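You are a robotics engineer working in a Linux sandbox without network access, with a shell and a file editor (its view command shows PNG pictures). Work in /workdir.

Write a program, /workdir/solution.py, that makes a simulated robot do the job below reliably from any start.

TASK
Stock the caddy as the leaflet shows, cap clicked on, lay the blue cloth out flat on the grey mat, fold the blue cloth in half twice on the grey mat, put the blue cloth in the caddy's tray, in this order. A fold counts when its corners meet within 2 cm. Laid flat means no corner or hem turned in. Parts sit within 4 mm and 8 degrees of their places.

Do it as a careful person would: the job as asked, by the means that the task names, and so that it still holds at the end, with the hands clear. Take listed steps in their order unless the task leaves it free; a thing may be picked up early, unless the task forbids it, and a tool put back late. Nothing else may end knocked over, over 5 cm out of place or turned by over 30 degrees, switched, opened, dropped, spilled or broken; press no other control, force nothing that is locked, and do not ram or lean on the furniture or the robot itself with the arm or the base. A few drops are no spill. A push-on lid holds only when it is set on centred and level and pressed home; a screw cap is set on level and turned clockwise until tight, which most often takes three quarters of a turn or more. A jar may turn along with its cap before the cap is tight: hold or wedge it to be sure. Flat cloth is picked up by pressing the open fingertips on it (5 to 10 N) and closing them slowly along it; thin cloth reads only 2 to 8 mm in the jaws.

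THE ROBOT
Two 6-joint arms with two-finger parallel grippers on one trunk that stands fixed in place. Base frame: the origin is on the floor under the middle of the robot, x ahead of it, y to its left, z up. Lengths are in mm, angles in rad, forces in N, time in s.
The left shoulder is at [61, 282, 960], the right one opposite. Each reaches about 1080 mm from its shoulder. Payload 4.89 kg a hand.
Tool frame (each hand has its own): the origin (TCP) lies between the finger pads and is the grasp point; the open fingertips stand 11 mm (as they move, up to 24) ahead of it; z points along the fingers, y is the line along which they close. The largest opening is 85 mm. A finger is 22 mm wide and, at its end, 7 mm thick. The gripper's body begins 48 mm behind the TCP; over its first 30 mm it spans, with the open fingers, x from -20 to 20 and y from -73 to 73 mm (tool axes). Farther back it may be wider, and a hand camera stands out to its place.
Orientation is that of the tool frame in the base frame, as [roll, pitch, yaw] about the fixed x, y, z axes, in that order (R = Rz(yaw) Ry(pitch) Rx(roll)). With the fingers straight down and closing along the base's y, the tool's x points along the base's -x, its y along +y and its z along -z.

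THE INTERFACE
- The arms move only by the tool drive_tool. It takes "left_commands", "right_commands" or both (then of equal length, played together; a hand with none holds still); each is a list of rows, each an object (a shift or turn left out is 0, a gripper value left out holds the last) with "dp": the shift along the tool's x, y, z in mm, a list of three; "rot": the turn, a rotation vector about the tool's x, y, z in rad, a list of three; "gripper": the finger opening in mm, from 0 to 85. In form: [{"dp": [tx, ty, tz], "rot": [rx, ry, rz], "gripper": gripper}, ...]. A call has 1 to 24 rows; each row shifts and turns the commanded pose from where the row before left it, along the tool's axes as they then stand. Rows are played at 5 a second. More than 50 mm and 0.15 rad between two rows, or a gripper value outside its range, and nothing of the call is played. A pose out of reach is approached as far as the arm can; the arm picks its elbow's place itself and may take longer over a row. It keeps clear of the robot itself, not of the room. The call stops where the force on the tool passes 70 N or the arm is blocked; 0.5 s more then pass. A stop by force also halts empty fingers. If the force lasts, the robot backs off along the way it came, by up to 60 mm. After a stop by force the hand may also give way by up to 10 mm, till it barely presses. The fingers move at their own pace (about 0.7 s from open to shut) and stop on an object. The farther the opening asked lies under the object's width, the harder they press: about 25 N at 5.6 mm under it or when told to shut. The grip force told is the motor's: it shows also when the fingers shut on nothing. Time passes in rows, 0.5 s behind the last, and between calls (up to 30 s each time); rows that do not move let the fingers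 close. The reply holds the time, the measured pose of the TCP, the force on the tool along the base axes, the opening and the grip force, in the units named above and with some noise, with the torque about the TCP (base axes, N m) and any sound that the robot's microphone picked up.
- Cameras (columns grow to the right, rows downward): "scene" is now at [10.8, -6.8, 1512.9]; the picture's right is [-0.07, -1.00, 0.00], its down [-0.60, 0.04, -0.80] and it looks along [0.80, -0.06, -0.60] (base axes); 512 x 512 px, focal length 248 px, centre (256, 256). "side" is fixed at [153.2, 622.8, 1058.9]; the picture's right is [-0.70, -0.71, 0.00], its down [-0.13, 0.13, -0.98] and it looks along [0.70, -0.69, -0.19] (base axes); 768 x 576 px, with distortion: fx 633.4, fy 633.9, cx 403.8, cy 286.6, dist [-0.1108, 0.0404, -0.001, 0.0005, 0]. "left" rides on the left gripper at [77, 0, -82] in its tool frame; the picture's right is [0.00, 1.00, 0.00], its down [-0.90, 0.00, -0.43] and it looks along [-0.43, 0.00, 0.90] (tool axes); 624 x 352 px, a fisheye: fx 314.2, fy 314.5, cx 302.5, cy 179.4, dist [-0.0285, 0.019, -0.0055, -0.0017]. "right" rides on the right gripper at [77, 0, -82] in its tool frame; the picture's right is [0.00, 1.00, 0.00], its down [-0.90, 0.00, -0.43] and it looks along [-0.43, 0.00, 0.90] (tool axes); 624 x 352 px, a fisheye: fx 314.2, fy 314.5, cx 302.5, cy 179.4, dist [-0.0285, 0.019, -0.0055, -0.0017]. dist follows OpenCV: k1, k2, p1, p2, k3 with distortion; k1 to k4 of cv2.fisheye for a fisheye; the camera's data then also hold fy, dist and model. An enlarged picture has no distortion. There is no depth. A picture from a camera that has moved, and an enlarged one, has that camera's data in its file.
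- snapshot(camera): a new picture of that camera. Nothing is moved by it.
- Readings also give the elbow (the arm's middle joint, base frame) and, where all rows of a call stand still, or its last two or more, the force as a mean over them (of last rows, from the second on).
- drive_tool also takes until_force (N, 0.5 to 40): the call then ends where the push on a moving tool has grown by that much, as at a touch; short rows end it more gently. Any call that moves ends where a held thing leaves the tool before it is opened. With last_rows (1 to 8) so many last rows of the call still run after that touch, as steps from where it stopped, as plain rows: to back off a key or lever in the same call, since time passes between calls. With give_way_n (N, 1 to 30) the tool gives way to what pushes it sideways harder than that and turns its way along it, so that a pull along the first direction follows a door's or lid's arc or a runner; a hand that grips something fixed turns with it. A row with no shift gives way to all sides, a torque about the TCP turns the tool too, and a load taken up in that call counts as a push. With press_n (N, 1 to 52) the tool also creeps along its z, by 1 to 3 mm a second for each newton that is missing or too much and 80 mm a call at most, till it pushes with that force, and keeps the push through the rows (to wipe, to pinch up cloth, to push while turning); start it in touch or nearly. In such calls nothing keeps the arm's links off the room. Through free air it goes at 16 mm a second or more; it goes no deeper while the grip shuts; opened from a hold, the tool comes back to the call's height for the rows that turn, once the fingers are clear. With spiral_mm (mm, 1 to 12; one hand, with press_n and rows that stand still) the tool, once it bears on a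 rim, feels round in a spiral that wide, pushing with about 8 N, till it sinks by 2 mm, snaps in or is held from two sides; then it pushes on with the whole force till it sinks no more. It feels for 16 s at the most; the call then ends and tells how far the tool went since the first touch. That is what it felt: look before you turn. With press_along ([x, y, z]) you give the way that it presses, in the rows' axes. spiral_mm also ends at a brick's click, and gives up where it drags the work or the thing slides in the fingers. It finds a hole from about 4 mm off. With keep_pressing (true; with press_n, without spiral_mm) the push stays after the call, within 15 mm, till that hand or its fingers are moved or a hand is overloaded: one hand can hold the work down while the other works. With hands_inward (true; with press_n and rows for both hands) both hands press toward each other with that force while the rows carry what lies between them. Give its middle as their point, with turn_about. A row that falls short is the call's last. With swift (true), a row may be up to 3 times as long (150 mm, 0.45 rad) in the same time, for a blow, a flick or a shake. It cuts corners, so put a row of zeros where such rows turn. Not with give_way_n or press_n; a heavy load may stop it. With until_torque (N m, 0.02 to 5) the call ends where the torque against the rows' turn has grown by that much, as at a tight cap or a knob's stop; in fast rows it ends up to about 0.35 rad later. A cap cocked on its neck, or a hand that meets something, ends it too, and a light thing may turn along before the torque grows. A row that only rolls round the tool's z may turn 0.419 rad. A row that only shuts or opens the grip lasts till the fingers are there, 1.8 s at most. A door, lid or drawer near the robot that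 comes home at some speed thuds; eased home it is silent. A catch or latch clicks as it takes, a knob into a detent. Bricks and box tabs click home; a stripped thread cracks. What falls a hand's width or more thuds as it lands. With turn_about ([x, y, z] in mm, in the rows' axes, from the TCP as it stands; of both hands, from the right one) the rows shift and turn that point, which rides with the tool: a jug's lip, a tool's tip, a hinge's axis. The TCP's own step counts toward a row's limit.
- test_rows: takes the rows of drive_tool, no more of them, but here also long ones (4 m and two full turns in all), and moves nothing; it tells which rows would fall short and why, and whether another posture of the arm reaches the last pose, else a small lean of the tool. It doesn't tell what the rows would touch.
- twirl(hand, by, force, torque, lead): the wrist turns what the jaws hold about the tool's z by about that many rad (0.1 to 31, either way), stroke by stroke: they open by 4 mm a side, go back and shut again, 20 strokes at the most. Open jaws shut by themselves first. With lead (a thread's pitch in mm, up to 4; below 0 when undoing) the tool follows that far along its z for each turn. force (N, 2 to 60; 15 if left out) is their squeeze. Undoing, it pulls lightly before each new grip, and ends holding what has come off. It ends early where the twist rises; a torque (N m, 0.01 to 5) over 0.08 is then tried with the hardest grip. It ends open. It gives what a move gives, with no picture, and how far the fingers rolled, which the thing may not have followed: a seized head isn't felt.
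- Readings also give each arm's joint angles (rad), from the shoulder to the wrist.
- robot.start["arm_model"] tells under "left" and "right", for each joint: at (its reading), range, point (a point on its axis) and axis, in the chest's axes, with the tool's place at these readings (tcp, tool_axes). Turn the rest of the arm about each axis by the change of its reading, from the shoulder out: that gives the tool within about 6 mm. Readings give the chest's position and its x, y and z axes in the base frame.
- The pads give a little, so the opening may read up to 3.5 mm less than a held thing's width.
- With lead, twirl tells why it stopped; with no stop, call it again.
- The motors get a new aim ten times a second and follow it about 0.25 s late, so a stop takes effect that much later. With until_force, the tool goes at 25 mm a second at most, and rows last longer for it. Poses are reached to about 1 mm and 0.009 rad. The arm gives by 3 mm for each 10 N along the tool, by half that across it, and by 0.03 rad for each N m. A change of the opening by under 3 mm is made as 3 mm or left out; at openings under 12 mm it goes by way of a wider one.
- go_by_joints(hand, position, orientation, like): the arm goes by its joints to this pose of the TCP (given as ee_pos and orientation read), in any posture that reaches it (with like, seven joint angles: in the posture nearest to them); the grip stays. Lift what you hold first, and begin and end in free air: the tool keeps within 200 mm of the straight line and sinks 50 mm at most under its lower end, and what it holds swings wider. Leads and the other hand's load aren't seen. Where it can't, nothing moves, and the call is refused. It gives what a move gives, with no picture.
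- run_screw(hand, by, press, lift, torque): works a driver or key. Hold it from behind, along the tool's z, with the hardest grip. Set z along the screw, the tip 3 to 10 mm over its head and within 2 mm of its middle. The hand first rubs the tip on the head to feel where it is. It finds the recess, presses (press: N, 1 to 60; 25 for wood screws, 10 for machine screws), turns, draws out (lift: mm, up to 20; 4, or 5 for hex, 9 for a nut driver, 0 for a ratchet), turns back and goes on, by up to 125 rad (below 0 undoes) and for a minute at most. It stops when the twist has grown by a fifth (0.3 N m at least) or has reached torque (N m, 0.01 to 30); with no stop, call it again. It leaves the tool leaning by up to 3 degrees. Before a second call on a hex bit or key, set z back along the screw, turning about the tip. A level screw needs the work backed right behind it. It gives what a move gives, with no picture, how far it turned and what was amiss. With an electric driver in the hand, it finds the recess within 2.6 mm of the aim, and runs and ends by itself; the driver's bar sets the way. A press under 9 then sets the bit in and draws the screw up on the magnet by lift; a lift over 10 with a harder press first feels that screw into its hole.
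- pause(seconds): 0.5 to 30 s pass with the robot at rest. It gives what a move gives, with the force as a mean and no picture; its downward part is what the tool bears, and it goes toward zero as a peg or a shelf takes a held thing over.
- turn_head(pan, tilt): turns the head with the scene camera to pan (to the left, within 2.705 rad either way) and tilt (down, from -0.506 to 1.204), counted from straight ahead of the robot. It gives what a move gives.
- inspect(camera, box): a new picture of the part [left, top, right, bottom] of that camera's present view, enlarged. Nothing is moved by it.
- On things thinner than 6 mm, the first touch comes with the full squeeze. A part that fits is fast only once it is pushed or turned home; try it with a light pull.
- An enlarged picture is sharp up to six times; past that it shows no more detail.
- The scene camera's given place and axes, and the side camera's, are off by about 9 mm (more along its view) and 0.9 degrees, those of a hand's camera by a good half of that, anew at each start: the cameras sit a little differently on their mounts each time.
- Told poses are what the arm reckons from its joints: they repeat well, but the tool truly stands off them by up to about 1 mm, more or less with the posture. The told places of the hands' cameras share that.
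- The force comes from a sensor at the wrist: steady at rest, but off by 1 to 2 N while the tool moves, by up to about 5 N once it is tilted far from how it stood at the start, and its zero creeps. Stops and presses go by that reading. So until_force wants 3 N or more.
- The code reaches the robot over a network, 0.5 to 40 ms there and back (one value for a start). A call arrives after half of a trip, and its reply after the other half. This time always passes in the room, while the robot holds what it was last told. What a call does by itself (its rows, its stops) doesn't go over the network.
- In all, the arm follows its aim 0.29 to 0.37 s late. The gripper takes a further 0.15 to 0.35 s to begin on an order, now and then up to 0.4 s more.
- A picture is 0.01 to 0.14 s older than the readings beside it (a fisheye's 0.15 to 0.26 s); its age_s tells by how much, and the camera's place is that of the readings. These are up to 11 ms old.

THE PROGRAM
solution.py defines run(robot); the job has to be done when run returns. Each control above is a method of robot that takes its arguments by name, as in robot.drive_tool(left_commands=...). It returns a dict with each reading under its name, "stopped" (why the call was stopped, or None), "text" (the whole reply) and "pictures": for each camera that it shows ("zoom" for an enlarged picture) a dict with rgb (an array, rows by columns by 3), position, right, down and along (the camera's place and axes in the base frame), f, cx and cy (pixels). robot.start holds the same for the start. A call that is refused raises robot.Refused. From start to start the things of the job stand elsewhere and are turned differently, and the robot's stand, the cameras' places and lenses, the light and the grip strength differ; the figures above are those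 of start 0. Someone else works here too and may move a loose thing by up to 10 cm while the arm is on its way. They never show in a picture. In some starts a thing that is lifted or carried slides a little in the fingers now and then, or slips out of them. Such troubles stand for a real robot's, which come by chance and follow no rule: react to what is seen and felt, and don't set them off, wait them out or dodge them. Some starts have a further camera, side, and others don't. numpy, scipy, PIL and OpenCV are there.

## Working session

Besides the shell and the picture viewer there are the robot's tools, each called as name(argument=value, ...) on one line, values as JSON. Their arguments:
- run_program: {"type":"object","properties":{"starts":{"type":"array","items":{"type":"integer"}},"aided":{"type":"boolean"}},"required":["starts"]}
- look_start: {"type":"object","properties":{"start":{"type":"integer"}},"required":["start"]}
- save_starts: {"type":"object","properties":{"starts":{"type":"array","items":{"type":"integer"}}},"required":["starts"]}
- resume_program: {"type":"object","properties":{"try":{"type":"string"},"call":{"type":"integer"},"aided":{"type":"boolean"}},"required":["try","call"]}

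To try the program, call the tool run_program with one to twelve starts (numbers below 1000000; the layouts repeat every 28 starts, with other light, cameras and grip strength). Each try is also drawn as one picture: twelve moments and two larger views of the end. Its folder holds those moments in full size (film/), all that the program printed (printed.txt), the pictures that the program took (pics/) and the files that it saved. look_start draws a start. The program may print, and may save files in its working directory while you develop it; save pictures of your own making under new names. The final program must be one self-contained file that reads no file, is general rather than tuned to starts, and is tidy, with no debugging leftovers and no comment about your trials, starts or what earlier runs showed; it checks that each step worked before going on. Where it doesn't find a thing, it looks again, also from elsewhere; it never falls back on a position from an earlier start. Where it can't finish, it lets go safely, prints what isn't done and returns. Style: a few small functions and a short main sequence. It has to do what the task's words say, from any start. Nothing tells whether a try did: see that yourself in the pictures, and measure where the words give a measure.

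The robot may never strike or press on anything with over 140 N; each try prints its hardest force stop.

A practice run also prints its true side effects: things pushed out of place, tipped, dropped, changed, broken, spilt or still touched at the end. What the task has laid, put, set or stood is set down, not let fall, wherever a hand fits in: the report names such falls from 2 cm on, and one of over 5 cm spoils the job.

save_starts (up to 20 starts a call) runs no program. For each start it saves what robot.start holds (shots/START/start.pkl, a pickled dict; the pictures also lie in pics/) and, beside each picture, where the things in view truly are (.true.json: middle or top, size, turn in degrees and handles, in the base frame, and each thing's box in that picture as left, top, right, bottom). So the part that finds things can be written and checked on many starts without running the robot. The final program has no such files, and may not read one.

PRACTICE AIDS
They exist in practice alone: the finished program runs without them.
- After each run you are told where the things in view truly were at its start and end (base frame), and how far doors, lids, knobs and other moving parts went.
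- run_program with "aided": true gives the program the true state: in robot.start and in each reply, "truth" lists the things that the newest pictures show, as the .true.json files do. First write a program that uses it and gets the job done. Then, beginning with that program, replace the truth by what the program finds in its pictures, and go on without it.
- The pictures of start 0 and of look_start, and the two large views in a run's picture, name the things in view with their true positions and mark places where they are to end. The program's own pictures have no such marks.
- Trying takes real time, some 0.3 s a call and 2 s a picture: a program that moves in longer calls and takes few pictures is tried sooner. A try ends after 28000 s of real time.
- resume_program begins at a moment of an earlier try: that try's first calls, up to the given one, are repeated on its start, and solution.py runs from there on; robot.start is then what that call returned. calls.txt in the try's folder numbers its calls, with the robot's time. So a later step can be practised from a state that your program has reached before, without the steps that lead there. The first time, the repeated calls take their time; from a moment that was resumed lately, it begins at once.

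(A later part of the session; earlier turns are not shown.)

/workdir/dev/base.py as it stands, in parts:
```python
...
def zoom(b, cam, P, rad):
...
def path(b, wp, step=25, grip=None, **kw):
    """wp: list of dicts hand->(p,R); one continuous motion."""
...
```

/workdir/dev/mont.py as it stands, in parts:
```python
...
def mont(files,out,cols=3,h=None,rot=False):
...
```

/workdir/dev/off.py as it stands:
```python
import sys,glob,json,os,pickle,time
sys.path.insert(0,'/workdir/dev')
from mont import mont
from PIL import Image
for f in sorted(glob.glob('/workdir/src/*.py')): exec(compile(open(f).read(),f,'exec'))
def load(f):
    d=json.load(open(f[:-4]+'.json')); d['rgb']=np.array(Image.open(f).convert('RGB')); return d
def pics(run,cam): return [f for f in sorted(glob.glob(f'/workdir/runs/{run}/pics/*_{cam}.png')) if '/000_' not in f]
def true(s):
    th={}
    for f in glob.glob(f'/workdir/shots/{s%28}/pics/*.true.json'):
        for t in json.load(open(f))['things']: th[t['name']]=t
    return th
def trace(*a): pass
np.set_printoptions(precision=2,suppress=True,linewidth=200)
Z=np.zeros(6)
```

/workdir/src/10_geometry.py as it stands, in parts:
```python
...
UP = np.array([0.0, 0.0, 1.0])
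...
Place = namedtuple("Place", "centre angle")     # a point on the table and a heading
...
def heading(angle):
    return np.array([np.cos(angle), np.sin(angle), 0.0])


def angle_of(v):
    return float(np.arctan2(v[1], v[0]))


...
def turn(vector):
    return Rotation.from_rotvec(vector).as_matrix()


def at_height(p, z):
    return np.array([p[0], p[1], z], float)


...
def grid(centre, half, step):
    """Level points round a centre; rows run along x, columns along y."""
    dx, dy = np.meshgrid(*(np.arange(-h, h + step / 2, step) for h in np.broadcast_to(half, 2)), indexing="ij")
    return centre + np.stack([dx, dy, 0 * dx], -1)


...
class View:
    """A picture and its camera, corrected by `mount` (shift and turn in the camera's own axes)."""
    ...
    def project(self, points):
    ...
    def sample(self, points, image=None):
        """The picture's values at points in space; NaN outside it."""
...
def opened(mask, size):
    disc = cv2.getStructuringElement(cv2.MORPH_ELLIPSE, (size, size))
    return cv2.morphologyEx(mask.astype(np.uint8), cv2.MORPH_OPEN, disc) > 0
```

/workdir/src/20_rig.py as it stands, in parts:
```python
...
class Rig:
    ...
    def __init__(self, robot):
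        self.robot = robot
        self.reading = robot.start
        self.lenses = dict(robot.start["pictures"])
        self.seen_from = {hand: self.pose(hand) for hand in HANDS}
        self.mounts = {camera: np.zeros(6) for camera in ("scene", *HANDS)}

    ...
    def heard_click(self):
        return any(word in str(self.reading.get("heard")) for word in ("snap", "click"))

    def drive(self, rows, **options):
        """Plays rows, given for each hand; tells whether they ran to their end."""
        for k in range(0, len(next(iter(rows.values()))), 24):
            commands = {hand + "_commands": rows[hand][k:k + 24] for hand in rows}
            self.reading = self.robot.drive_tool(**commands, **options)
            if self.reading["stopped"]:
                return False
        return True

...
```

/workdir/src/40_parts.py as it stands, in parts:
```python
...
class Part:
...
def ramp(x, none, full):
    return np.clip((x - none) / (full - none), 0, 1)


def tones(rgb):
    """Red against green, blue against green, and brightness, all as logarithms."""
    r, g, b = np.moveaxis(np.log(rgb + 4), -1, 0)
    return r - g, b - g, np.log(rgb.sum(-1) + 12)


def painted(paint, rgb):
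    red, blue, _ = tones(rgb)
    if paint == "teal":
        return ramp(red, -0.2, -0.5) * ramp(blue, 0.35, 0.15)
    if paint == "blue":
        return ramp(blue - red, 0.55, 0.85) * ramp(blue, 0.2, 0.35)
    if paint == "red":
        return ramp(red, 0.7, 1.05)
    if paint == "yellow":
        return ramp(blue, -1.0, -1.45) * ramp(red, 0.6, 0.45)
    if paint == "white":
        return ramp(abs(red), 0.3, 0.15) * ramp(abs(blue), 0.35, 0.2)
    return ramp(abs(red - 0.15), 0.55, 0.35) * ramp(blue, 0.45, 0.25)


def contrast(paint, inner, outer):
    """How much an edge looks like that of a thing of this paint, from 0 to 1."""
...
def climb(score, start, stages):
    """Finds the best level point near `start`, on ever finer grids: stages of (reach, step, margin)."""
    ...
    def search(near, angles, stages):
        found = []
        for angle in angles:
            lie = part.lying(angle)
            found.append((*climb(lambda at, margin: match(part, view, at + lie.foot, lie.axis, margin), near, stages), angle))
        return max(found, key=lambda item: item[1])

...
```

View /workdir/start0/pics/000_scene.png

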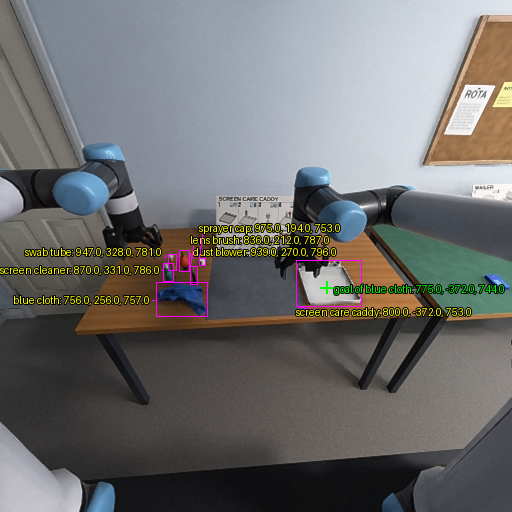

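```bash
cd /workdir; cat dev/mont.py; for r in 006 007 008 009; do echo == $r; sed -n '/^def run/,$p' runs/${r}_start0/solution.py; done | cut -c1-220 | head -150
```

```text
import sys,numpy as np,cv2
from PIL import Image
def mont(files,out,cols=3,h=None,rot=False):
    ims=[]
    for f in files:
        im=np.array(Image.open(f).convert('RGB')) if isinstance(f,str) else f
        if h: im=cv2.resize(im,(int(im.shape[1]*h/im.shape[0]),h),interpolation=cv2.INTER_AREA if h<im.shape[0] else cv2.INTER_CUBIC)
        if rot: im=im[::-1,::-1]
        im=im.copy()
        if isinstance(f,str): cv2.putText(im,f.split('/')[-1][:-4],(3,14),0,0.5,(255,255,0),1)
        ims.append(im)
    H=max(i.shape[0] for i in ims);W=max(i.shape[1] for i in ims)
    rows=(len(ims)+cols-1)//cols
    o=np.zeros((rows*H,cols*W,3),np.uint8)
    for k,i in enumerate(ims): o[k//cols*H:k//cols*H+i.shape[0],k%cols*W:k%cols*W+i.shape[1]]=i
    Image.fromarray(o).save(out)
if __name__=='__main__':
    mont(sys.argv[4:],sys.argv[1],int(sys.argv[2]),int(sys.argv[3]) or None)
== 006
def run(robot):
    b = Bot(robot)
    R=down(0,-0.6)
    path(b,[{'left':([750,-100,1190],R)},{'left':([750,-90,1140],R)},{'left':([750,300,790],down())},{'left':([750,350,775],down())}],step=30)
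    print(b.last['text'])
    st(b,'left')
    zoom(b,'scene',[750,130,740],280)
    b.move(right=([720,20,1000],down()))
    r=robot.snapshot(camera='right'); cloth(r)
    robot.inspect(camera='right',box=[200,0,560,300])
== 007
def run(robot):
    b = Bot(robot)
    RR=down(np.pi/2); RL=down(-np.pi/2)
    b.move(right=([760,25,850],RR))
    pinch(b,'right',[764,22],RR,w=36)
    robot.snapshot(camera='right')
    zoom(b,'side',[764,22,760],80)
    path(b,[{'left':([740,340,790],RL),'right':([760,22,790],RR)},{'left':([700,130,1080],RL),'right':([700,-150,1080],RR)}],step=30)
    st(b,'left');st(b,'right')
    for k in range(6):
        b.move(right=([700,-165-8*k,1080],RR))
        b.last=robot.pause(seconds=0.5)
        st(b,'left');st(b,'right')
        if b.last['right_wrist_force'][1]-b.last['left_wrist_force'][1]>3: break
    zoom(b,'scene',[700,0,950],280)
    zoom(b,'side',[700,0,950],280)
    yr=b.pose('right')[0][1]
    L=lambda x,z,l=0:{'left':([x,130,z],Rot.from_euler('y',-l).as_matrix()@RL),'right':([x,yr,z],Rot.from_euler('y',-l).as_matrix()@RR)}
    path(b,[L(900,1060,0.6),L(900,1000,0.6),L(700,800),L(660,775)],step=25)
    st(b,'left');st(b,'right')
    zoom(b,'scene',[780,-30,740],280)
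    zoom(b,'side',[780,-30,740],280)
    robot.snapshot(camera='right')
== 008
def run(robot):
    b = Bot(robot)
    up(b,-8)
    both(b,{h:[{'gripper':40}] for h in ('left','right')})
    up(b,100)
    c=truth(b)
    zoom(b,'scene',[780,-30,740],280)
    D,C,A=c[3,:2],c[0,:2],c[2,:2]
    e=unit(D-C); n=np.array([-e[1],e[0]]); n*=np.sign(n@(A-C))
    a=np.arctan2(e[1],e[0])
    RL=down(a-np.pi); RR=down(a)
    print(e,n,a)
    pl=D-e*16+n*12; pr=C+e*16+n*12
    b.move(left=([*pl,860],RL),right=([*pr,860],RR))
    pinch2(b,{'left':(pl,RL),'right':(pr,RR)})
    jaws(b,'left');jaws(b,'right')
    d=np.linalg.norm(pl-pr)
    RR=down(np.pi/2); RL=down(-np.pi/2)
    L=lambda x,z,l=0,d=d:{'left':([x,-50+d/2,z],tilt(RL,l)),'right':([x,-50-d/2,z],tilt(RR,l))}
    up(b,100,step=25)
    path(b,[L(740,1100)],step=25)
    b.last=robot.pause(seconds=1); st(b,'left');st(b,'right')
    jaws(b,'left');jaws(b,'right')
    zoom(b,'scene',[740,-50,950],280)
    zoom(b,'side',[740,-50,950],280)
== 009
def run(robot):
    b = Bot(robot)
    both(b,{h:[{'gripper':0}] for h in ('left','right')}); st(b,'left');st(b,'right')
    RR=down(np.pi/2); RL=down(-np.pi/2)
    L=lambda x,z,l=0,d=258:{'left':([x,-50+d/2,z],tilt(RL,l)),'right':([x,-50-d/2,z],tilt(RR,l))}
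    path(b,[L(640,1080),L(650,1030),L(760,900,0.2),L(880,790,0.3),L(925,768,0.3)],step=25)
    st(b,'left');st(b,'right')
    top(b)
    both(b,{h:[{'gripper':36}] for h in ('left','right')})
    jaws(b,'left');jaws(b,'right')
    up(b,60)
    b.move(left=([750,250,950],RL),right=([750,-350,950],RR))
    top(b)
    zoom(b,'side',[800,-50,740],200)
    c=truth(b)[:,:2]
    # crease along y
    c=c[np.argsort(c[:,1])]
    mr,ml=c[:2].mean(0),c[2:].mean(0); e=unit(ml-mr)
    a=np.arctan2(e[1],e[0]); RL=down(a-np.pi); RR=down(a)
    pl=ml-e*16; pr=mr+e*16
    b.move(left=([*pl,860],RL),right=([*pr,860],RR))
    pinch2(b,{'left':(pl,RL),'right':(pr,RR)},w=30,dw=8)
    both(b,{h:[{'gripper':0}] for h in ('left','right')}); st(b,'left');st(b,'right')
    jaws(b,'left');jaws(b,'right')
    up(b,140,step=20)
    zoom(b,'side',[800,-50,800],200)
    d=np.linalg.norm(pl-pr); x0=(pl[0]+pr[0])/2
    RR=down(np.pi/2); RL=down(-np.pi/2)
    path(b,[L(x0+30,905,0,d),L(x0,875,0,d),L(x0-100,785,0,d),L(x0-125,767,0,d)],step=15)
    both(b,{h:[{'gripper':30}] for h in ('left','right')})
    up(b,60)
    b.move(left=([750,250,950],RL),right=([750,-350,950],RR))
    top(b)
    zoom(b,'side',[800,-50,740],200)
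```

```bash
cd /workdir; python3 - <<'E'
import sys; sys.path.insert(0,'dev')
from mont import mont
import glob,inspect
fs=sorted(glob.glob('runs/008_start0/pics/*zoom.png'))+sorted(glob.glob('runs/009_start0/pics/*zoom.png'))
print(len(fs),[f[5:9]+f[-12:-9] for f in fs])
E
```

```text
18 ['008_079', '008_085', '008_086', '008_091', '008_092', '008_093', '008_095', '009_098', '009_104', '009_106', '009_107', '009_110', '009_112', '009_120', '009_121', '009_123', '009_129', '009_130']
```

```bash
cd /workdir; python3 dev/mont.py /tmp/a.png 4 380 runs/008_start0/pics/{079,092,093,095}_zoom.png runs/009_start0/pics/{098,104,106,110,112,123,129,130}_zoom.png; python3 -c "
from PIL import Image; im=Image.open('/tmp/a.png'); print(im.size); im.thumbnail((1600,1600)); im.save('/tmp/a.png')"
```

```text
(2024, 1140)
```

View /tmp/a.png

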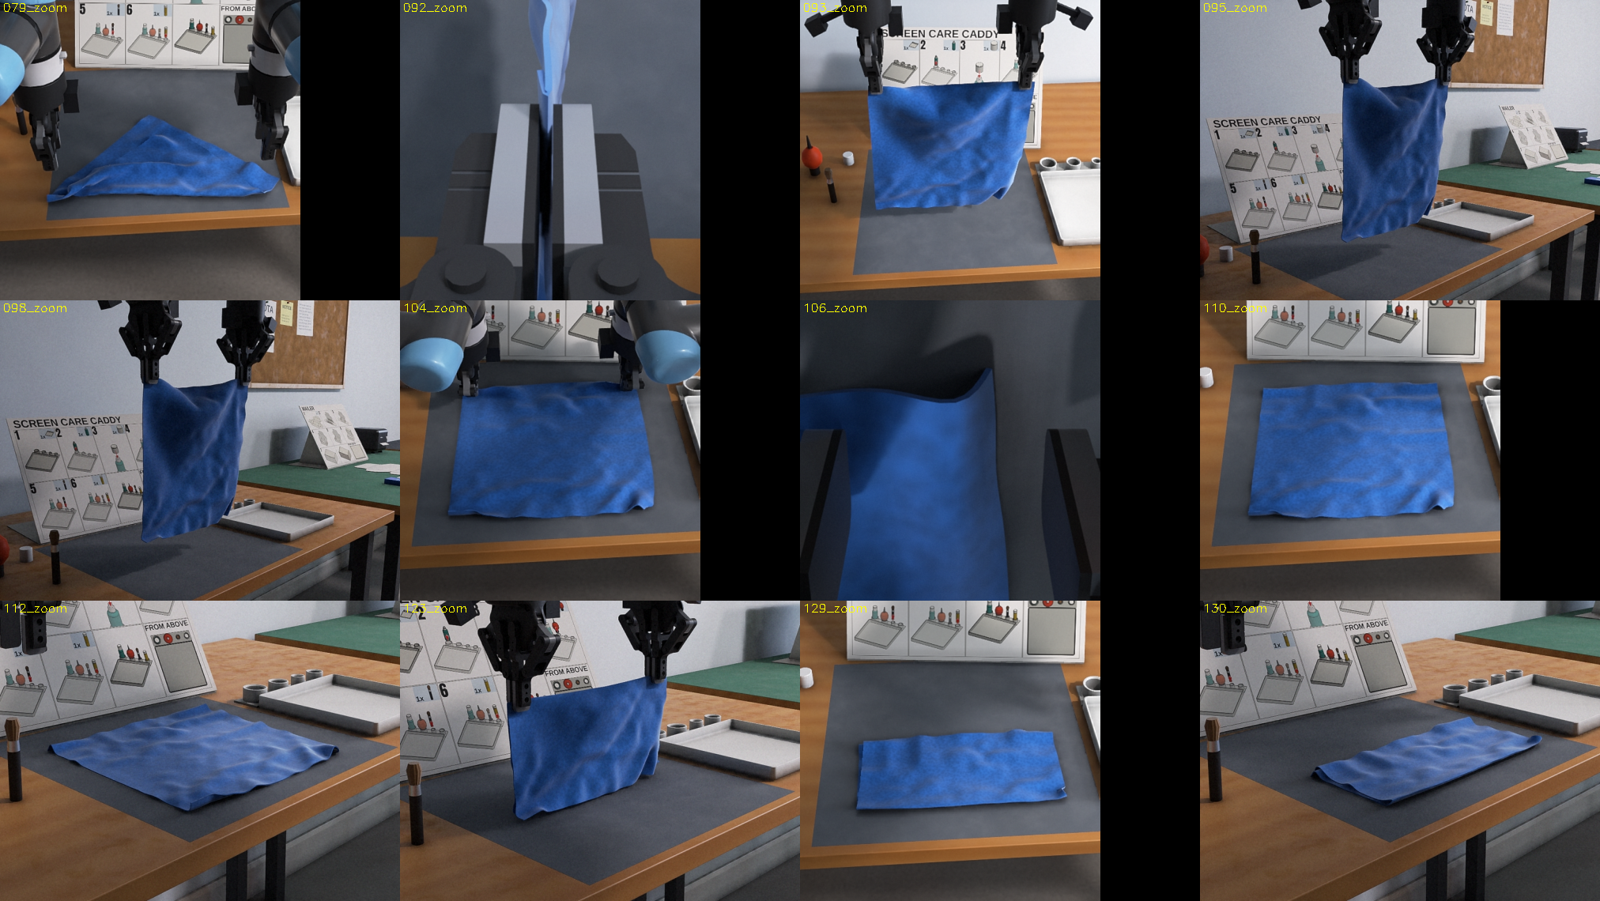

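```bash
cd /workdir; python3 - <<'E'
exec(open('dev/off.py').read())
for s in range(28):
    t=true(s); c=t['blue cloth']; k=t.get('screen care caddy')
    print(s,c['centre'],c.get('own_corners'), k and (k['centre'],k.get('turn_deg',k.get('turn')))) if s in (0,1,5,13,27) else None
print(true(0).keys()); print(true(0)['blue cloth'])
E
for s in 0 4; do echo == $s; grep -n "spot swab" runs/013_start$s/log.txt | cut -c1-140 | head -12; done; echo == 2; grep -n "brush" runs/013_start2/log.txt | cut -c1-150 | head -24
```

```text
0 [756.0, 256.0, 757.0] [[801.0, 354.0, 741.0], [755.0, 279.0, 741.0], [644.0, 172.0, 741.0], [820.0, 243.0, 741.0]] ([800.0, -372.0, 753.0], None)
1 [756.0, 256.0, 757.0] [[801.0, 354.0, 741.0], [755.0, 279.0, 741.0], [644.0, 172.0, 741.0], [820.0, 243.0, 741.0]] ([800.0, -372.0, 753.0], None)
5 [756.0, 256.0, 757.0] [[801.0, 354.0, 741.0], [755.0, 279.0, 741.0], [644.0, 172.0, 741.0], [820.0, 243.0, 741.0]] ([800.0, -372.0, 753.0], None)
13 [756.0, 256.0, 757.0] [[801.0, 354.0, 741.0], [755.0, 279.0, 741.0], [644.0, 172.0, 741.0], [820.0, 243.0, 741.0]] ([800.0, -372.0, 753.0], None)
27 [756.0, 256.0, 757.0] [[801.0, 354.0, 741.0], [755.0, 279.0, 741.0], [644.0, 172.0, 741.0], [820.0, 243.0, 741.0]] None
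dict_keys(['screen cleaner', 'dust blower', 'lens brush', 'swab tube', 'sprayer cap', 'blue cloth', 'grey mat', "caddy's tray", 'screen care caddy'])
{'name': 'blue cloth', 'centre': [756.0, 256.0, 757.0], 'corners': [[779.0, 172.0, 755.0], [801.0, 354.0, 741.0], [746.0, 356.0, 755.0], [644.0, 172.0, 741.0]], 'top_z': 790.0, 'own_corners': [[801.0, 354.0, 741.0], [755.0, 279.0, 741.0], [644.0, 172.0, 741.0], [820.0, 243.0, 741.0]], 'lies_open': 0.21, 'box': [203, 132, 345, 241]}
== 0
52:## spot swab tube ([948.2  327.56 739.85], [0. 0. 1.]) 0.753
60:## spot swab tube ([946.95 327.06 739.85], [0. 0. 1.]) 0.576
121:## spot swab tube ([946.95 327.31 739.85], [0. 0. 1.]) 0.218
122:## spot swab tube ([946.95 327.31 739.85], [0. 0. 1.]) 0.218
184:## spot swab tube ([946.7  327.06 739.85], [0. 0. 1.]) 0.465
242:## spot swab tube ([947.95 327.81 739.85], [0. 0. 1.]) 0.450
305:## spot swab tube ([946.95 327.06 739.85], [0. 0. 1.]) 0.637
332:## spot swab tube ([787.2  -31.44 739.85], [0. 0. 1.]) 0.393
333:## spot swab tube ([787.2  -31.44 739.85], [0. 0. 1.]) 0.393
334:## spot swab tube ([786.7  -31.19 739.85], [0. 0. 1.]) 0.298
339:## spot swab tube ([1139.2   118.31  739.85], [0. 0. 1.]) 0.146
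341:## spot swab tube ([788.45 -31.19 739.85], [0. 0. 1.]) 0.303
== 4
54:## spot swab tube ([946.48 351.6  740.7 ], [0. 0. 1.]) 0.696
61:## spot swab tube ([946.23 351.35 740.7 ], [0. 0. 1.]) 0.685
126:## spot swab tube ([946.73 352.6  740.7 ], [0. 0. 1.]) 0.498
198:## spot swab tube ([945.73 351.35 740.7 ], [0. 0. 1.]) 0.377
199:## spot swab tube ([945.73 351.35 740.7 ], [0. 0. 1.]) 0.377
255:## spot swab tube ([945.73 351.6  740.7 ], [0. 0. 1.]) 0.765
317:## spot swab tube ([945.48 350.85 740.7 ], [0. 0. 1.]) 0.716
340:## spot swab tube ([782.73 -29.4  740.7 ], [0. 0. 1.]) 0.392
341:## spot swab tube ([782.73 -29.4  740.7 ], [0. 0. 1.]) 0.392
342:## spot swab tube ([782.23 -30.4  740.7 ], [0. 0. 1.]) 0.277
347:## spot swab tube ([1134.98  580.1   740.7 ], [0. 0. 1.]) 0.013
349:## spot swab tube ([784.23 -27.9  740.7 ], [0. 0. 1.]) 0.306
== 2
53:## spot lens brush ([828.65 196.83 740.05], [0. 0. 1.]) 0.529
56:## spot lens brush ([831.4  197.58 740.05], [0. 0. 1.]) 0.538
58:## spot lens brush ([1072.9  -223.42  744.05], [0. 0. 1.]) 0.258
60:## spot lens brush ([1096.9  1002.58  740.05], [0. 0. 1.]) 0.660
192:      T lens brush [[824.0, 196.0, 787.0], 0]
194:      T lens brush [[825.0, 197.0, 787.0], 0]
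```

```bash
cd /workdir; for s in 3 5; do echo == $s; grep -n -B7 -A3 "left the tool" runs/013_start$s/log.txt | cut -c1-230 | head -30; done
```

```text
== 3
319-## grasp left swab tube [954.59 296.63 795.95] 0.000 [-0.3   0.   -0.96]
320-205 437.1 drive left=4 l[955.0, 296.8, 890.4] F[0.9, 0.4, -0.4] w37.5 g0.0
321-206 438.4 drive left=3 l[955.0, 296.9, 890.5] F[0.8, 0.5, -0.1] w37.5 g0.0
322-207 443.4 drive left=22 until_force=8 l[953.2, 297.2, 797.1] F[0.7, 0.3, -0.1] w37.5 g0.0
323-208 444.6 drive left=3 l[954.9, 295.8, 794.9] F[0.9, 0.8, -0.2] w37.5 g0.0
324-209 446.3 drive left=2 l[955.0, 295.8, 795.0] F[0.8, 1.0, -0.2] w20.0 g32.1
325-      T swab tube [[958.0, 296.0, 781.0], 0]
326:210 450.1 drive left=20 l[796.9, -5.0, 840.5] F[0.7, 0.8, -0.8] w0.0 g25.9 !! stopped in row 16 (left hand): the held thing left the tool; the commanded pose is now the measured one |  {'stopped in row 16 (left hand)': 'the he
327-      T swab tube [[831.0, 26.0, 750.0], 90]
328-## stand False [14.38 25.84 45.5 ]
329-211 451.8 drive left=2 l[797.0, -5.1, 840.7] F[0.8, 0.8, -0.5] w38.0 g0.1
== 5
208-## grasp right dust blower [778.88 -27.87 794.1 ] 0.000 [-0.52  0.   -0.85]
209-142 278.5 drive right=4 r[778.7, -27.5, 889.4] F[1.0, -0.6, -0.6] w65.2 g0.1
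210-143 279.7 drive right=3 r[778.9, -27.7, 888.4] F[0.4, -0.5, -0.6] w65.2 g0.0
211-144 284.7 drive right=22 until_force=8 r[778.6, -27.9, 794.9] F[0.3, -0.8, -0.5] w65.2 g0.0
212-145 285.9 drive right=3 r[778.6, -28.2, 793.8] F[0.6, 0.1, -0.2] w65.2 g0.1
213-146 288.1 drive right=2 r[778.9, -27.8, 795.2] F[0.3, 0.0, 2.5] w38.4 g40.6
214-      T dust blower [[785.0, -28.0, 796.0], 0]
215:147 291.6 drive right=24 r[848.8, -210.4, 919.9] F[1.3, 0.2, -0.8] w0.0 g30.7 !! stopped in row 15 (right hand): the held thing left the tool; the commanded pose is now the measured one |  {'heard': 'thud, thud', 'stopped in r
216-      T dust blower [[636.0, -225.0, 766.0], 76]
217-      T screen care caddy [[800.0, -373.0, 753.0], 0]
218-148 293.4 drive right=2 r[848.9, -210.3, 919.7] F[1.1, 0.5, -0.6] w62.0 g0.0 !!  |  {'heard': 'thud, thud, thud, thud'}
```

```bash
cd /workdir; sed -n 328,334p runs/013_start0/log.txt | cut -c1-120; sed -n 337,340p runs/013_start4/log.txt | cut -c1-120; ls runs/013_start0/pics | grep png | tr '\n' ' ' | cut -c1-1500
```

```text
210 450.8 drive right=17 r[785.3, -31.5, 889.4] F[-0.3, -0.2, 0.6] w37.4 g0.0
211 452.1 drive right=3 r[785.6, -30.5, 889.3] F[-0.8, -0.1, 0.3] w37.4 g0.0
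212 None snaps camera=right
213 None inspe camera=right box=[195, 60, 406, 241]
## spot swab tube ([787.2  -31.44 739.85], [0. 0. 1.]) 0.393
## spot swab tube ([787.2  -31.44 739.85], [0. 0. 1.]) 0.393
## spot swab tube ([786.7  -31.19 739.85], [0. 0. 1.]) 0.298
215 455.7 drive right=3 r[784.4, -29.7, 891.0] F[0.8, 0.6, 0.3] w37.6 g0.0
216 None snaps camera=right
217 None inspe camera=right box=[194, 60, 401, 239]
## spot swab tube ([782.73 -29.4  740.7 ], [0. 0. 1.]) 0.392
000_left.png 000_right.png 000_scene.png 000_side.png 005_scene.png 006_zoom.png 016_right.png 020_right.png 025_right.png 029_right.png 032_right.png 037_left.png 041_left.png 046_left.png 050_left.png 054_left.png 057_zoom.png 058_zoom.png 062_left.png 063_zoom.png 082_right.png 083_zoom.png 093_zoom.png 106_left.png 107_zoom.png 128_right.png 129_zoom.png 140_zoom.png 150_left.png 151_zoom.png 168_right.png 169_zoom.png 179_zoom.png 191_left.png 192_zoom.png 210_right.png 211_zoom.png 221_zoom.png 232_left.png 233_zoom.png 252_right.png 253_zoom.png 255_zoom.png 256_zoom.png 257_zoom.png 258_zoom.png 259_zoom.png 262_left.png 265_left.png 269_right.png 272_right.png 276_right.png 280_right.png 284_left.png 286_zoom.png 287_zoom.png 288_zoom.png 289_zoom.png 290_zoom.png 293_left.png 295_left.png 300_right.png 303_right.png 306_right.png 309_right.png 314_left.png 316_zoom.png 317_zoom.png 318_zoom.png 319_zoom.png 320_zoom.png 323_left.png 326_left.png 330_right.png 334_right.png 338_right.png 341_right.png 345_left.png 347_zoom.png 348_zoom.png 349_zoom.png 350_zoom.png 351_zoom.png 355_left.png 358_left.png 362_right.png 365_right.png 369_right.png 373_right.png 377_left.png 379_zoom.png 380_zoom.png 381_zoom.png 382_zoom.png 383_zoom.png 386_left.png 389_left.png 394_right.png 397_right.png 401_right.png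 404_right.png 408_left.png 410_zoom.png 411_zoom.png 412_zoom.png 413_zoom.png 414_zoom.png 418_left.png 421_left.png 425_right.png 428_right.png 432_right.png 435_righ
```

```bash
cd /workdir; ls runs/013_start4/pics | grep png | tr '\n' ' ' | cut -c400-700; python3 dev/mont.py /tmp/a.png 4 330 runs/013_start0/pics/{253_zoom,255_zoom,221_zoom,233_zoom}.png; python3 - <<'E'
exec(open('dev/off.py').read())
for f,foot in (('253',[787.2,-31.4,740]),('255',[788.4,-31.2,740]),('233',[946.9,327,740])):
    v=View(load(f'runs/013_start0/pics/{f}_zoom.png'),Z)
    for dy in (-7,0,7):
        print(f,[v.sample(np.array([[foot[0]-7,foot[1]+dy,740+h]]))[0].round().tolist() for h in (15,35,55)])
E
```

```text
 176_right.png 177_zoom.png 186_zoom.png 196_left.png 197_zoom.png 215_right.png 216_zoom.png 226_zoom.png 238_left.png 239_zoom.png 255_right.png 256_zoom.png 258_zoom.png 259_zoom.png 260_zoom.png 261_zoom.png 262_zoom.png 266_left.png 269_left.png 273_right.png 276_right.png 281_right.png 284_righ
253 [[218.0, 192.0, 44.0], [238.0, 218.0, 45.0], [237.0, 218.0, 28.0]]
253 [[162.0, 141.0, 18.0], [180.0, 154.0, 20.0], [152.0, 126.0, 19.0]]
253 [[72.0, 65.0, 36.0], [70.0, 62.0, 19.0], [80.0, 70.0, 18.0]]
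255 [[nan, nan, nan], [nan, nan, nan], [nan, nan, nan]]
255 [[nan, nan, nan], [nan, nan, nan], [nan, nan, nan]]
255 [[nan, nan, nan], [nan, nan, nan], [nan, nan, nan]]
233 [[155.0, 125.0, 26.0], [192.0, 158.0, 19.0], [203.0, 176.0, 36.0]]
233 [[120.0, 91.0, 7.0], [134.0, 108.0, 12.0], [144.0, 118.0, 12.0]]
233 [[75.0, 50.0, 25.0], [89.0, 63.0, 16.0], [68.0, 53.0, 18.0]]
```

View /tmp/a.png

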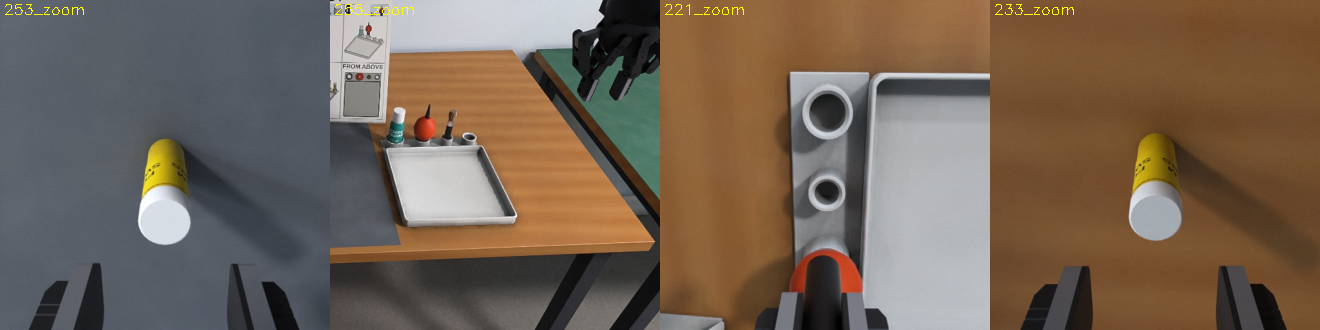

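```bash
cd /workdir; python3 - <<'E'
exec(open('dev/off.py').read())
import re
for run in sorted(glob.glob('runs/013_start*')):
    out=[]
    fs=sorted(glob.glob(run+'/pics/*_zoom.png'))[:24]
    W=[];Y=[]
    for f in fs:
        rgb=cv2.blur(np.array(Image.open(f).convert('RGB')).astype(np.float32),(3,3))[::3,::3].reshape(-1,3)
        r,b,_=tones(rgb)
        W.append((-b-1.5*r)[(r>0.3)&(r<0.7)&(b<-0.2)&(b>-1.1)])
        Y.append((-b-1.5*r)[(r<0.35)&(b<-1.2)&(r>-0.1)])
    W=np.concatenate(W);Y=np.concatenate(Y)
    print(run[5:],np.percentile(W,[1,50,99,99.9]),np.percentile(Y,[5,50]) if len(Y) else None)
E
```

```text
013_start0 [-0.15 -0.04  0.04  0.08] [0.99 1.68]
013_start1 [-0.16 -0.04  0.08  0.15] [1.01 1.88]
013_start12 [-0.17 -0.06  0.05  0.08] [1.04 1.81]
013_start2 [-0.28 -0.12 -0.03  0.08] [0.93 1.59]
013_start20 [-0.23 -0.11 -0.01  0.08] [1.02 1.74]
013_start23 [-0.26 -0.14 -0.04  0.01] [0.99 1.8 ]
013_start3 [-0.27 -0.11 -0.02  0.03] [1.   1.99]
013_start4 [-0.19 -0.05  0.03  0.07] [1.   1.55]
013_start5 [-0.18 -0.07  0.03  0.05] [0.98 1.69]
013_start6 [-0.26 -0.13 -0.04  0.  ] [0.89 1.65]
013_start7 [-0.22 -0.08  0.01  0.05] [1.04 1.53]
013_start8 [-0.27 -0.12 -0.03  0.09] [0.98 1.78]
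```

```bash
cd /workdir; python3 - <<'E'
exec(open('dev/off.py').read())
for f in sorted(glob.glob('runs/010_start0/pics/*.png')):
    d=json.load(open(f[:-4]+'.json'))
    if d['position'][1]<-200 and d['position'][0]>300: print(f[-14:],np.array(d['position']),np.array(d['along']))
E
grep -h "calib right" runs/013_start*/log.txt | head -3 | cut -c1-150; grep "rims" runs/013_start{0,12}/log.txt | cut -c1-120
```

```text
/029_right.png [ 908.6 -423.1  933.6] [ 0.    0.43 -0.9 ]
s/030_zoom.png [ 908.6 -423.1  933.5] [ 0.    0.43 -0.9 ]
## calib right [ 1.53 -0.5  -5.18 -0.01 -0.   -0.  ] ([825.64 -50.97 739.83], 0.000) 365
## calib right [-0.03 -1.53 -7.61 -0.   -0.01 -0.  ] ([823.61 -51.28 740.21], -0.000) 385
## calib right [ 0.67  1.78 12.16  0.   -0.01 -0.  ] ([825.81 -51.53 740.85], -0.002) 434
runs/013_start0/log.txt:## rims ([ 776.2  -373.94  739.85], 0.000) 1.839 1.450
runs/013_start0/log.txt:## rims ([ 776.62 -373.91  739.85], -0.004) 1.260 1.150
runs/013_start0/log.txt:## rims ([ 777.29 -373.63  739.85], -0.008) 1.952 1.150
runs/013_start0/log.txt:## rims ([ 778.88 -370.68  739.85], -0.036) 1.536 0.850
runs/013_start12/log.txt:## rims ([ 774.37 -369.75  740.81], -0.024) 1.658 1.450
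runs/013_start12/log.txt:## rims ([ 775.51 -371.58  740.81], -0.016) 1.243 1.150
runs/013_start12/log.txt:## rims ([ 777.3  -372.48  740.81], -0.028) 1.939 1.150
runs/013_start12/log.txt:## rims ([ 776.32 -365.79  740.81], 0.012) 1.681 0.850
runs/013_start12/log.txt:## rims ([ 777.1  -364.97  740.81], 0.004) 1.759 0.850
runs/013_start12/log.txt:## rims ([ 771.52 -374.62  740.81], 0.064) 0.843 0.550
```

```bash
cd /workdir; python3 - <<'E'
exec(open('dev/off.py').read())
fs=[]
for r in sorted(glob.glob('runs/010_start*')):
    for f in sorted(glob.glob(r+'/pics/*_zoom.png')):
        d=json.load(open(f[:-4]+'.json'))
        if d['position'][1]<-400 and d['position'][0]>800: fs.append(f)
print(len(fs)); mont(fs,'/tmp/a.png',4,290)
m=pickle.load(open('dev/mounts010.pkl','rb')); print(type(m), list(m.items())[0])
E
```

```text
12
<class 'dict'> ((0, 'right'), array([ 1.41,  0.49, -5.03, -0.01, -0.  , -0.  ]))
```

View /tmp/a.png

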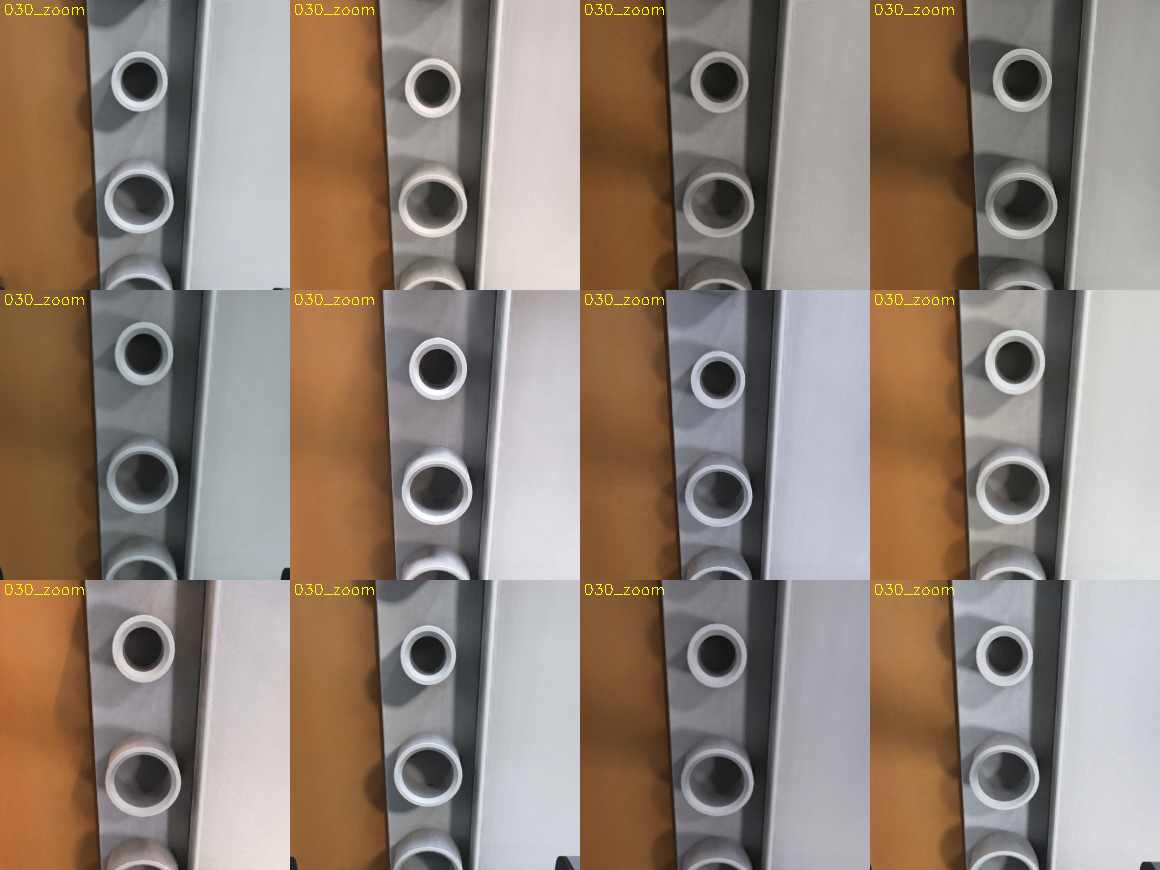

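```bash
cd /workdir; python3 - <<'E'
import re
def sub(f,a,b):
    s=open(f).read(); assert s.count(a)==1,(f,a,s.count(a)); open(f,'w').write(s.replace(a,b))
sub('src/20_rig.py','''        self.lenses = dict(robot.start["pictures"])
''','''        self.sounds = ""
        self.lenses = dict(robot.start["pictures"])
''')
sub('src/20_rig.py','''any(word in str(self.reading.get("heard")) for word''','''any(word in self.sounds for word''')
sub('src/20_rig.py','''            self.reading = self.robot.drive_tool(**commands, **options)
''','''            self.reading = self.robot.drive_tool(**commands, **options)
            self.sounds += str(self.reading.get("heard", ""))
''')
sub('src/40_parts.py','''ramp(blue, -1.0, -1.45) * ramp(red, 0.6, 0.45)''','''ramp(-blue - 1.5 * red, 0.2, 0.6) * ramp(red, -0.3, -0.15)''')
E
cat > src/45_caddy.py <<'E'
# ---------------------------------------------------------------- finding the caddy

# The caddy's own frame: the origin is on the table under the middle of the tray, the sockets lie along +x.
TRAY_SIDE, FLOOR, WALL, RIM = 210.0, 4.0, 22.0, 26.0
CAP_SEAT = 72.0                                 # the cap's mouth over the cleaner's foot
SOCKETS = np.array([[133, 82, RIM], [133, 20, RIM], [133, -36, RIM], [133, -85, RIM]])
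SOCKET_RADII = ((16, 20.5), (13, 17.3), (8, 12.2), (11, 15.2))
OUTLINE = np.array([edge for t in np.linspace(-90, 90, 9) for edge in (     # points of its top, and the way out
    [(-108, t, WALL), (-1, 0, 0)], [(158, t, FLOOR), (1, 0, 0)],
    *([(t, 108 * s, WALL), (0, s, 0)] for s in (-1, 1)), *([(133 + t / 5, 108 * s, FLOOR), (0, s, 0)] for s in (-1, 1)))])


def rims_match(view, centres, angle, margin, sockets=range(4)):
    """How well the sockets' bright rims fit the picture, for each place of the caddy, from 0 to 1."""
    ring = np.array([heading(a) for a in np.linspace(0, 2 * np.pi, 20, endpoint=False)])
    total = 0
    for socket in sockets:
        middle = centres[:, None] + turn(UP * angle) @ SOCKETS[socket]
        for radius, out in zip(SOCKET_RADII[socket], (-1, 1)):
            rim, beside = (view.sample(middle + ring * (radius + out * d)) for d in (-min(margin, 2), margin))
            total = total + np.nansum(contrast("white", rim, beside), -1)
    return total / (2 * len(ring) * len(sockets))


def outline_match(view, centres, angle, margin):
    """How well the caddy's outline fits the picture, for each place of the caddy, from 0 to 1."""
    tops, out = np.moveaxis(OUTLINE @ turn(UP * angle).T, 1, 0)
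    points = centres[:, None] + tops
    points[np.sum((view.position - points) * out, -1) > 0, 2] = centres[0, 2]
    inner, outer = (painted("white", view.sample(points + out * d)) for d in (-margin, margin))
    return np.nansum(np.maximum(inner - outer, 0), -1) / np.maximum(np.isfinite(inner - outer).sum(-1), 20)


def fit_caddy(view, caddy, reach):
    """The caddy's place by its outline, and how well that fits."""
    near, angle = caddy
    stages = [(np.arange(-3, 4) * 0.015, (9, 1.5, 3.0)), (np.arange(-2, 3) * 0.004, (1.5, 0.5, 1.5))]
    for turns, stage in [(np.arange(-8, 9) * 0.06, (reach, 8, 8.0))] * (reach > 9) + stages:
        found = [(*climb(lambda at, margin: outline_match(view, at, a, margin), near, [stage]), a) for a in angle + turns]
        near, score, angle = max(found, key=lambda item: item[1] - 0.1 * abs(item[2] - angle))
    return Place(near, angle), score


def find_caddy(view, near, reach):
    """The caddy in a wide view: a white square of the tray's size with the sockets along one side."""
    points = grid(near + UP * 12, reach, 3)
    rgb = np.nan_to_num(view.sample(points))
    pale = painted("white", rgb) > 0.5
    bright = pale & (rgb[..., 2] > 0.7 * np.percentile(rgb[pale, 2], 90)) if pale.any() else pale
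    count, labels = cv2.connectedComponents(opened(bright, 21).astype(np.uint8))
    found = []
    for k in range(1, count):
        box = cv2.minAreaRect(points[labels == k][:, :2].astype(np.float32))
        if all(0.7 < side / TRAY_SIDE < 1.3 for side in box[1]):
            corners = cv2.boxPoints(box)
            found += [fit_caddy(view, Place(at_height(box[0], near[2]), angle_of(corners[i] - corners[i - 1])), 32)
                      for i in range(4)]
    return max(found, key=lambda item: item[1] + rims_match(view, item[0].centre[None], item[0].angle, 3)[0],
               default=(None, 0.0))
E
python3 - <<'E'
exec(open('dev/off.py').read())
import re
def mounts(run):
    m={}
    for l in open(f'runs/{run}/log.txt'):
        if l.startswith('## calib'):
            m[l.split()[2]]=np.array([float(x) for x in re.search(r'\[(.*?)\]',l).group(1).split()])
    return m
M=pickle.load(open('dev/mounts010.pkl','rb')); print(sorted(set(k[1] for k in M)))
for r in sorted(glob.glob('runs/010_start*')):
    s=int(r.split('start')[1])
    v=View(load(r+'/pics/029_right.png'),M[s,'right']) if os.path.exists(r+'/pics/029_right.png') else None
    if v is None: continue
    t=time.time()
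    c,sc=fit_caddy(v,Place(np.array([778.,-369,740]),0.02),9)
    c2,sc2=fit_caddy(v,Place(np.array([838.,-309,740]),0.2),120)
    z=View(load(r+'/pics/030_zoom.png'),M[s,'right'])
    rr=[climb(lambda at,m: rims_match(z,at,0,m,[k]),np.array([776.,-371,740]),((6,1,1.5),(1,0.25,0.8))) for k in (1,2)]
    print(s,c.centre[:2],round(c.angle,3),round(sc,2),'|',c2.centre[:2],round(sc2,2),'|',[(p[:2],round(x,2)) for p,x in rr],round(time.time()-t,1))
E
```

```text
['left', 'right', 'scene']
0 [ 775.5 -373.5] -0.003 0.49 | [ 775.5 -371.5] 0.46 | [(array([ 776.5 , -373.25]), np.float32(0.88)), (array([ 776.25, -373.5 ]), np.float32(0.92))] 0.9
1 [ 773.5 -372. ] 0.005 0.51 | [ 774.5 -371. ] 0.33 | [(array([ 774.5, -374. ]), np.float32(0.79)), (array([ 774.25, -373.75]), np.float32(0.94))] 0.5
10 [ 776.5 -369.5] 0.005 0.51 | [ 776. -370.] 0.52 | [(array([ 776.5, -372. ]), np.float32(0.81)), (array([ 776.25, -371.5 ]), np.float32(0.91))] 0.7
11 [ 776.5 -371.5] 0.009 0.5 | [ 776.5 -371. ] 0.48 | [(array([ 776.75, -374.  ]), np.float32(0.79)), (array([ 776.5, -373.5]), np.float32(0.95))] 0.6
17 [ 774.5 -365. ] -0.014 0.27 | [ 771.  -373.5] 0.3 | [(array([ 775.25, -374.  ]), np.float32(0.88)), (array([ 774.5, -374. ]), np.float32(0.96))] 0.6
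18 [ 776.5 -370. ] 0.009 0.53 | [ 776.5 -370. ] 0.51 | [(array([ 776.75, -373.5 ]), np.float32(0.81)), (array([ 777.  , -373.25]), np.float32(0.98))] 0.6
20 [ 773. -372.] 0.005 0.51 | [ 773. -375.] 0.3 | [(array([ 774.5, -372.5]), np.float32(0.87)), (array([ 774.25, -372.5 ]), np.float32(0.93))] 0.6
22 [ 774.  -370.5] -0.01 0.5 | [ 774. -370.] 0.5 | [(array([ 774.75, -372.75]), np.float32(0.82)), (array([ 774.  , -372.75]), np.float32(0.91))] 0.5
3 [ 774. -365.] -0.006 0.47 | [ 774.5 -364. ] 0.48 | [(array([ 775.5 , -373.25]), np.float32(0.82)), (array([ 775.  , -373.25]), np.float32(0.91))] 0.5
4 [ 770.5 -371.5] -0.006 0.3 | [ 773. -364.] 0.31 | [(array([ 774.25, -372.75]), np.float32(0.89)), (array([ 773.75, -372.75]), np.float32(0.93))] 0.5
6 [ 774.5 -372.5] 0.001 0.49 | [ 774.5 -372.5] 0.49 | [(array([ 775.75, -372.5 ]), np.float32(0.84)), (array([ 775.75, -372.25]), np.float32(0.93))] 0.5
9 [ 775.  -373.5] -0.01 0.5 | [ 775.  -373.5] 0.5 | [(array([ 776.  , -373.75]), np.float32(0.76)), (array([ 776. , -373.5]), np.float32(0.87))] 0.6
```

```bash
cd /workdir; cat > /tmp/t.py <<'E'
exec(open('dev/off.py').read())
M=pickle.load(open('dev/mounts010.pkl','rb'))
ims=[]
for s in (0,17,3,4):
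    v=View(load(f'runs/010_start{s}/pics/029_right.png'),M[s,'right'])
    im=v.rgb.astype(np.uint8).copy()
    for p in OUTLINE[:,0]+[775.5,-373,740]: cv2.circle(im,v.project(p).round().astype(int),1,(255,0,0),-1)
    ims+=[im,np.repeat((255*painted('white',v.rgb)).astype(np.uint8)[...,None],3,-1)]
mont(ims,'/tmp/a.png',2,300)
E
python3 /tmp/t.py
```

```text
(no output)
```

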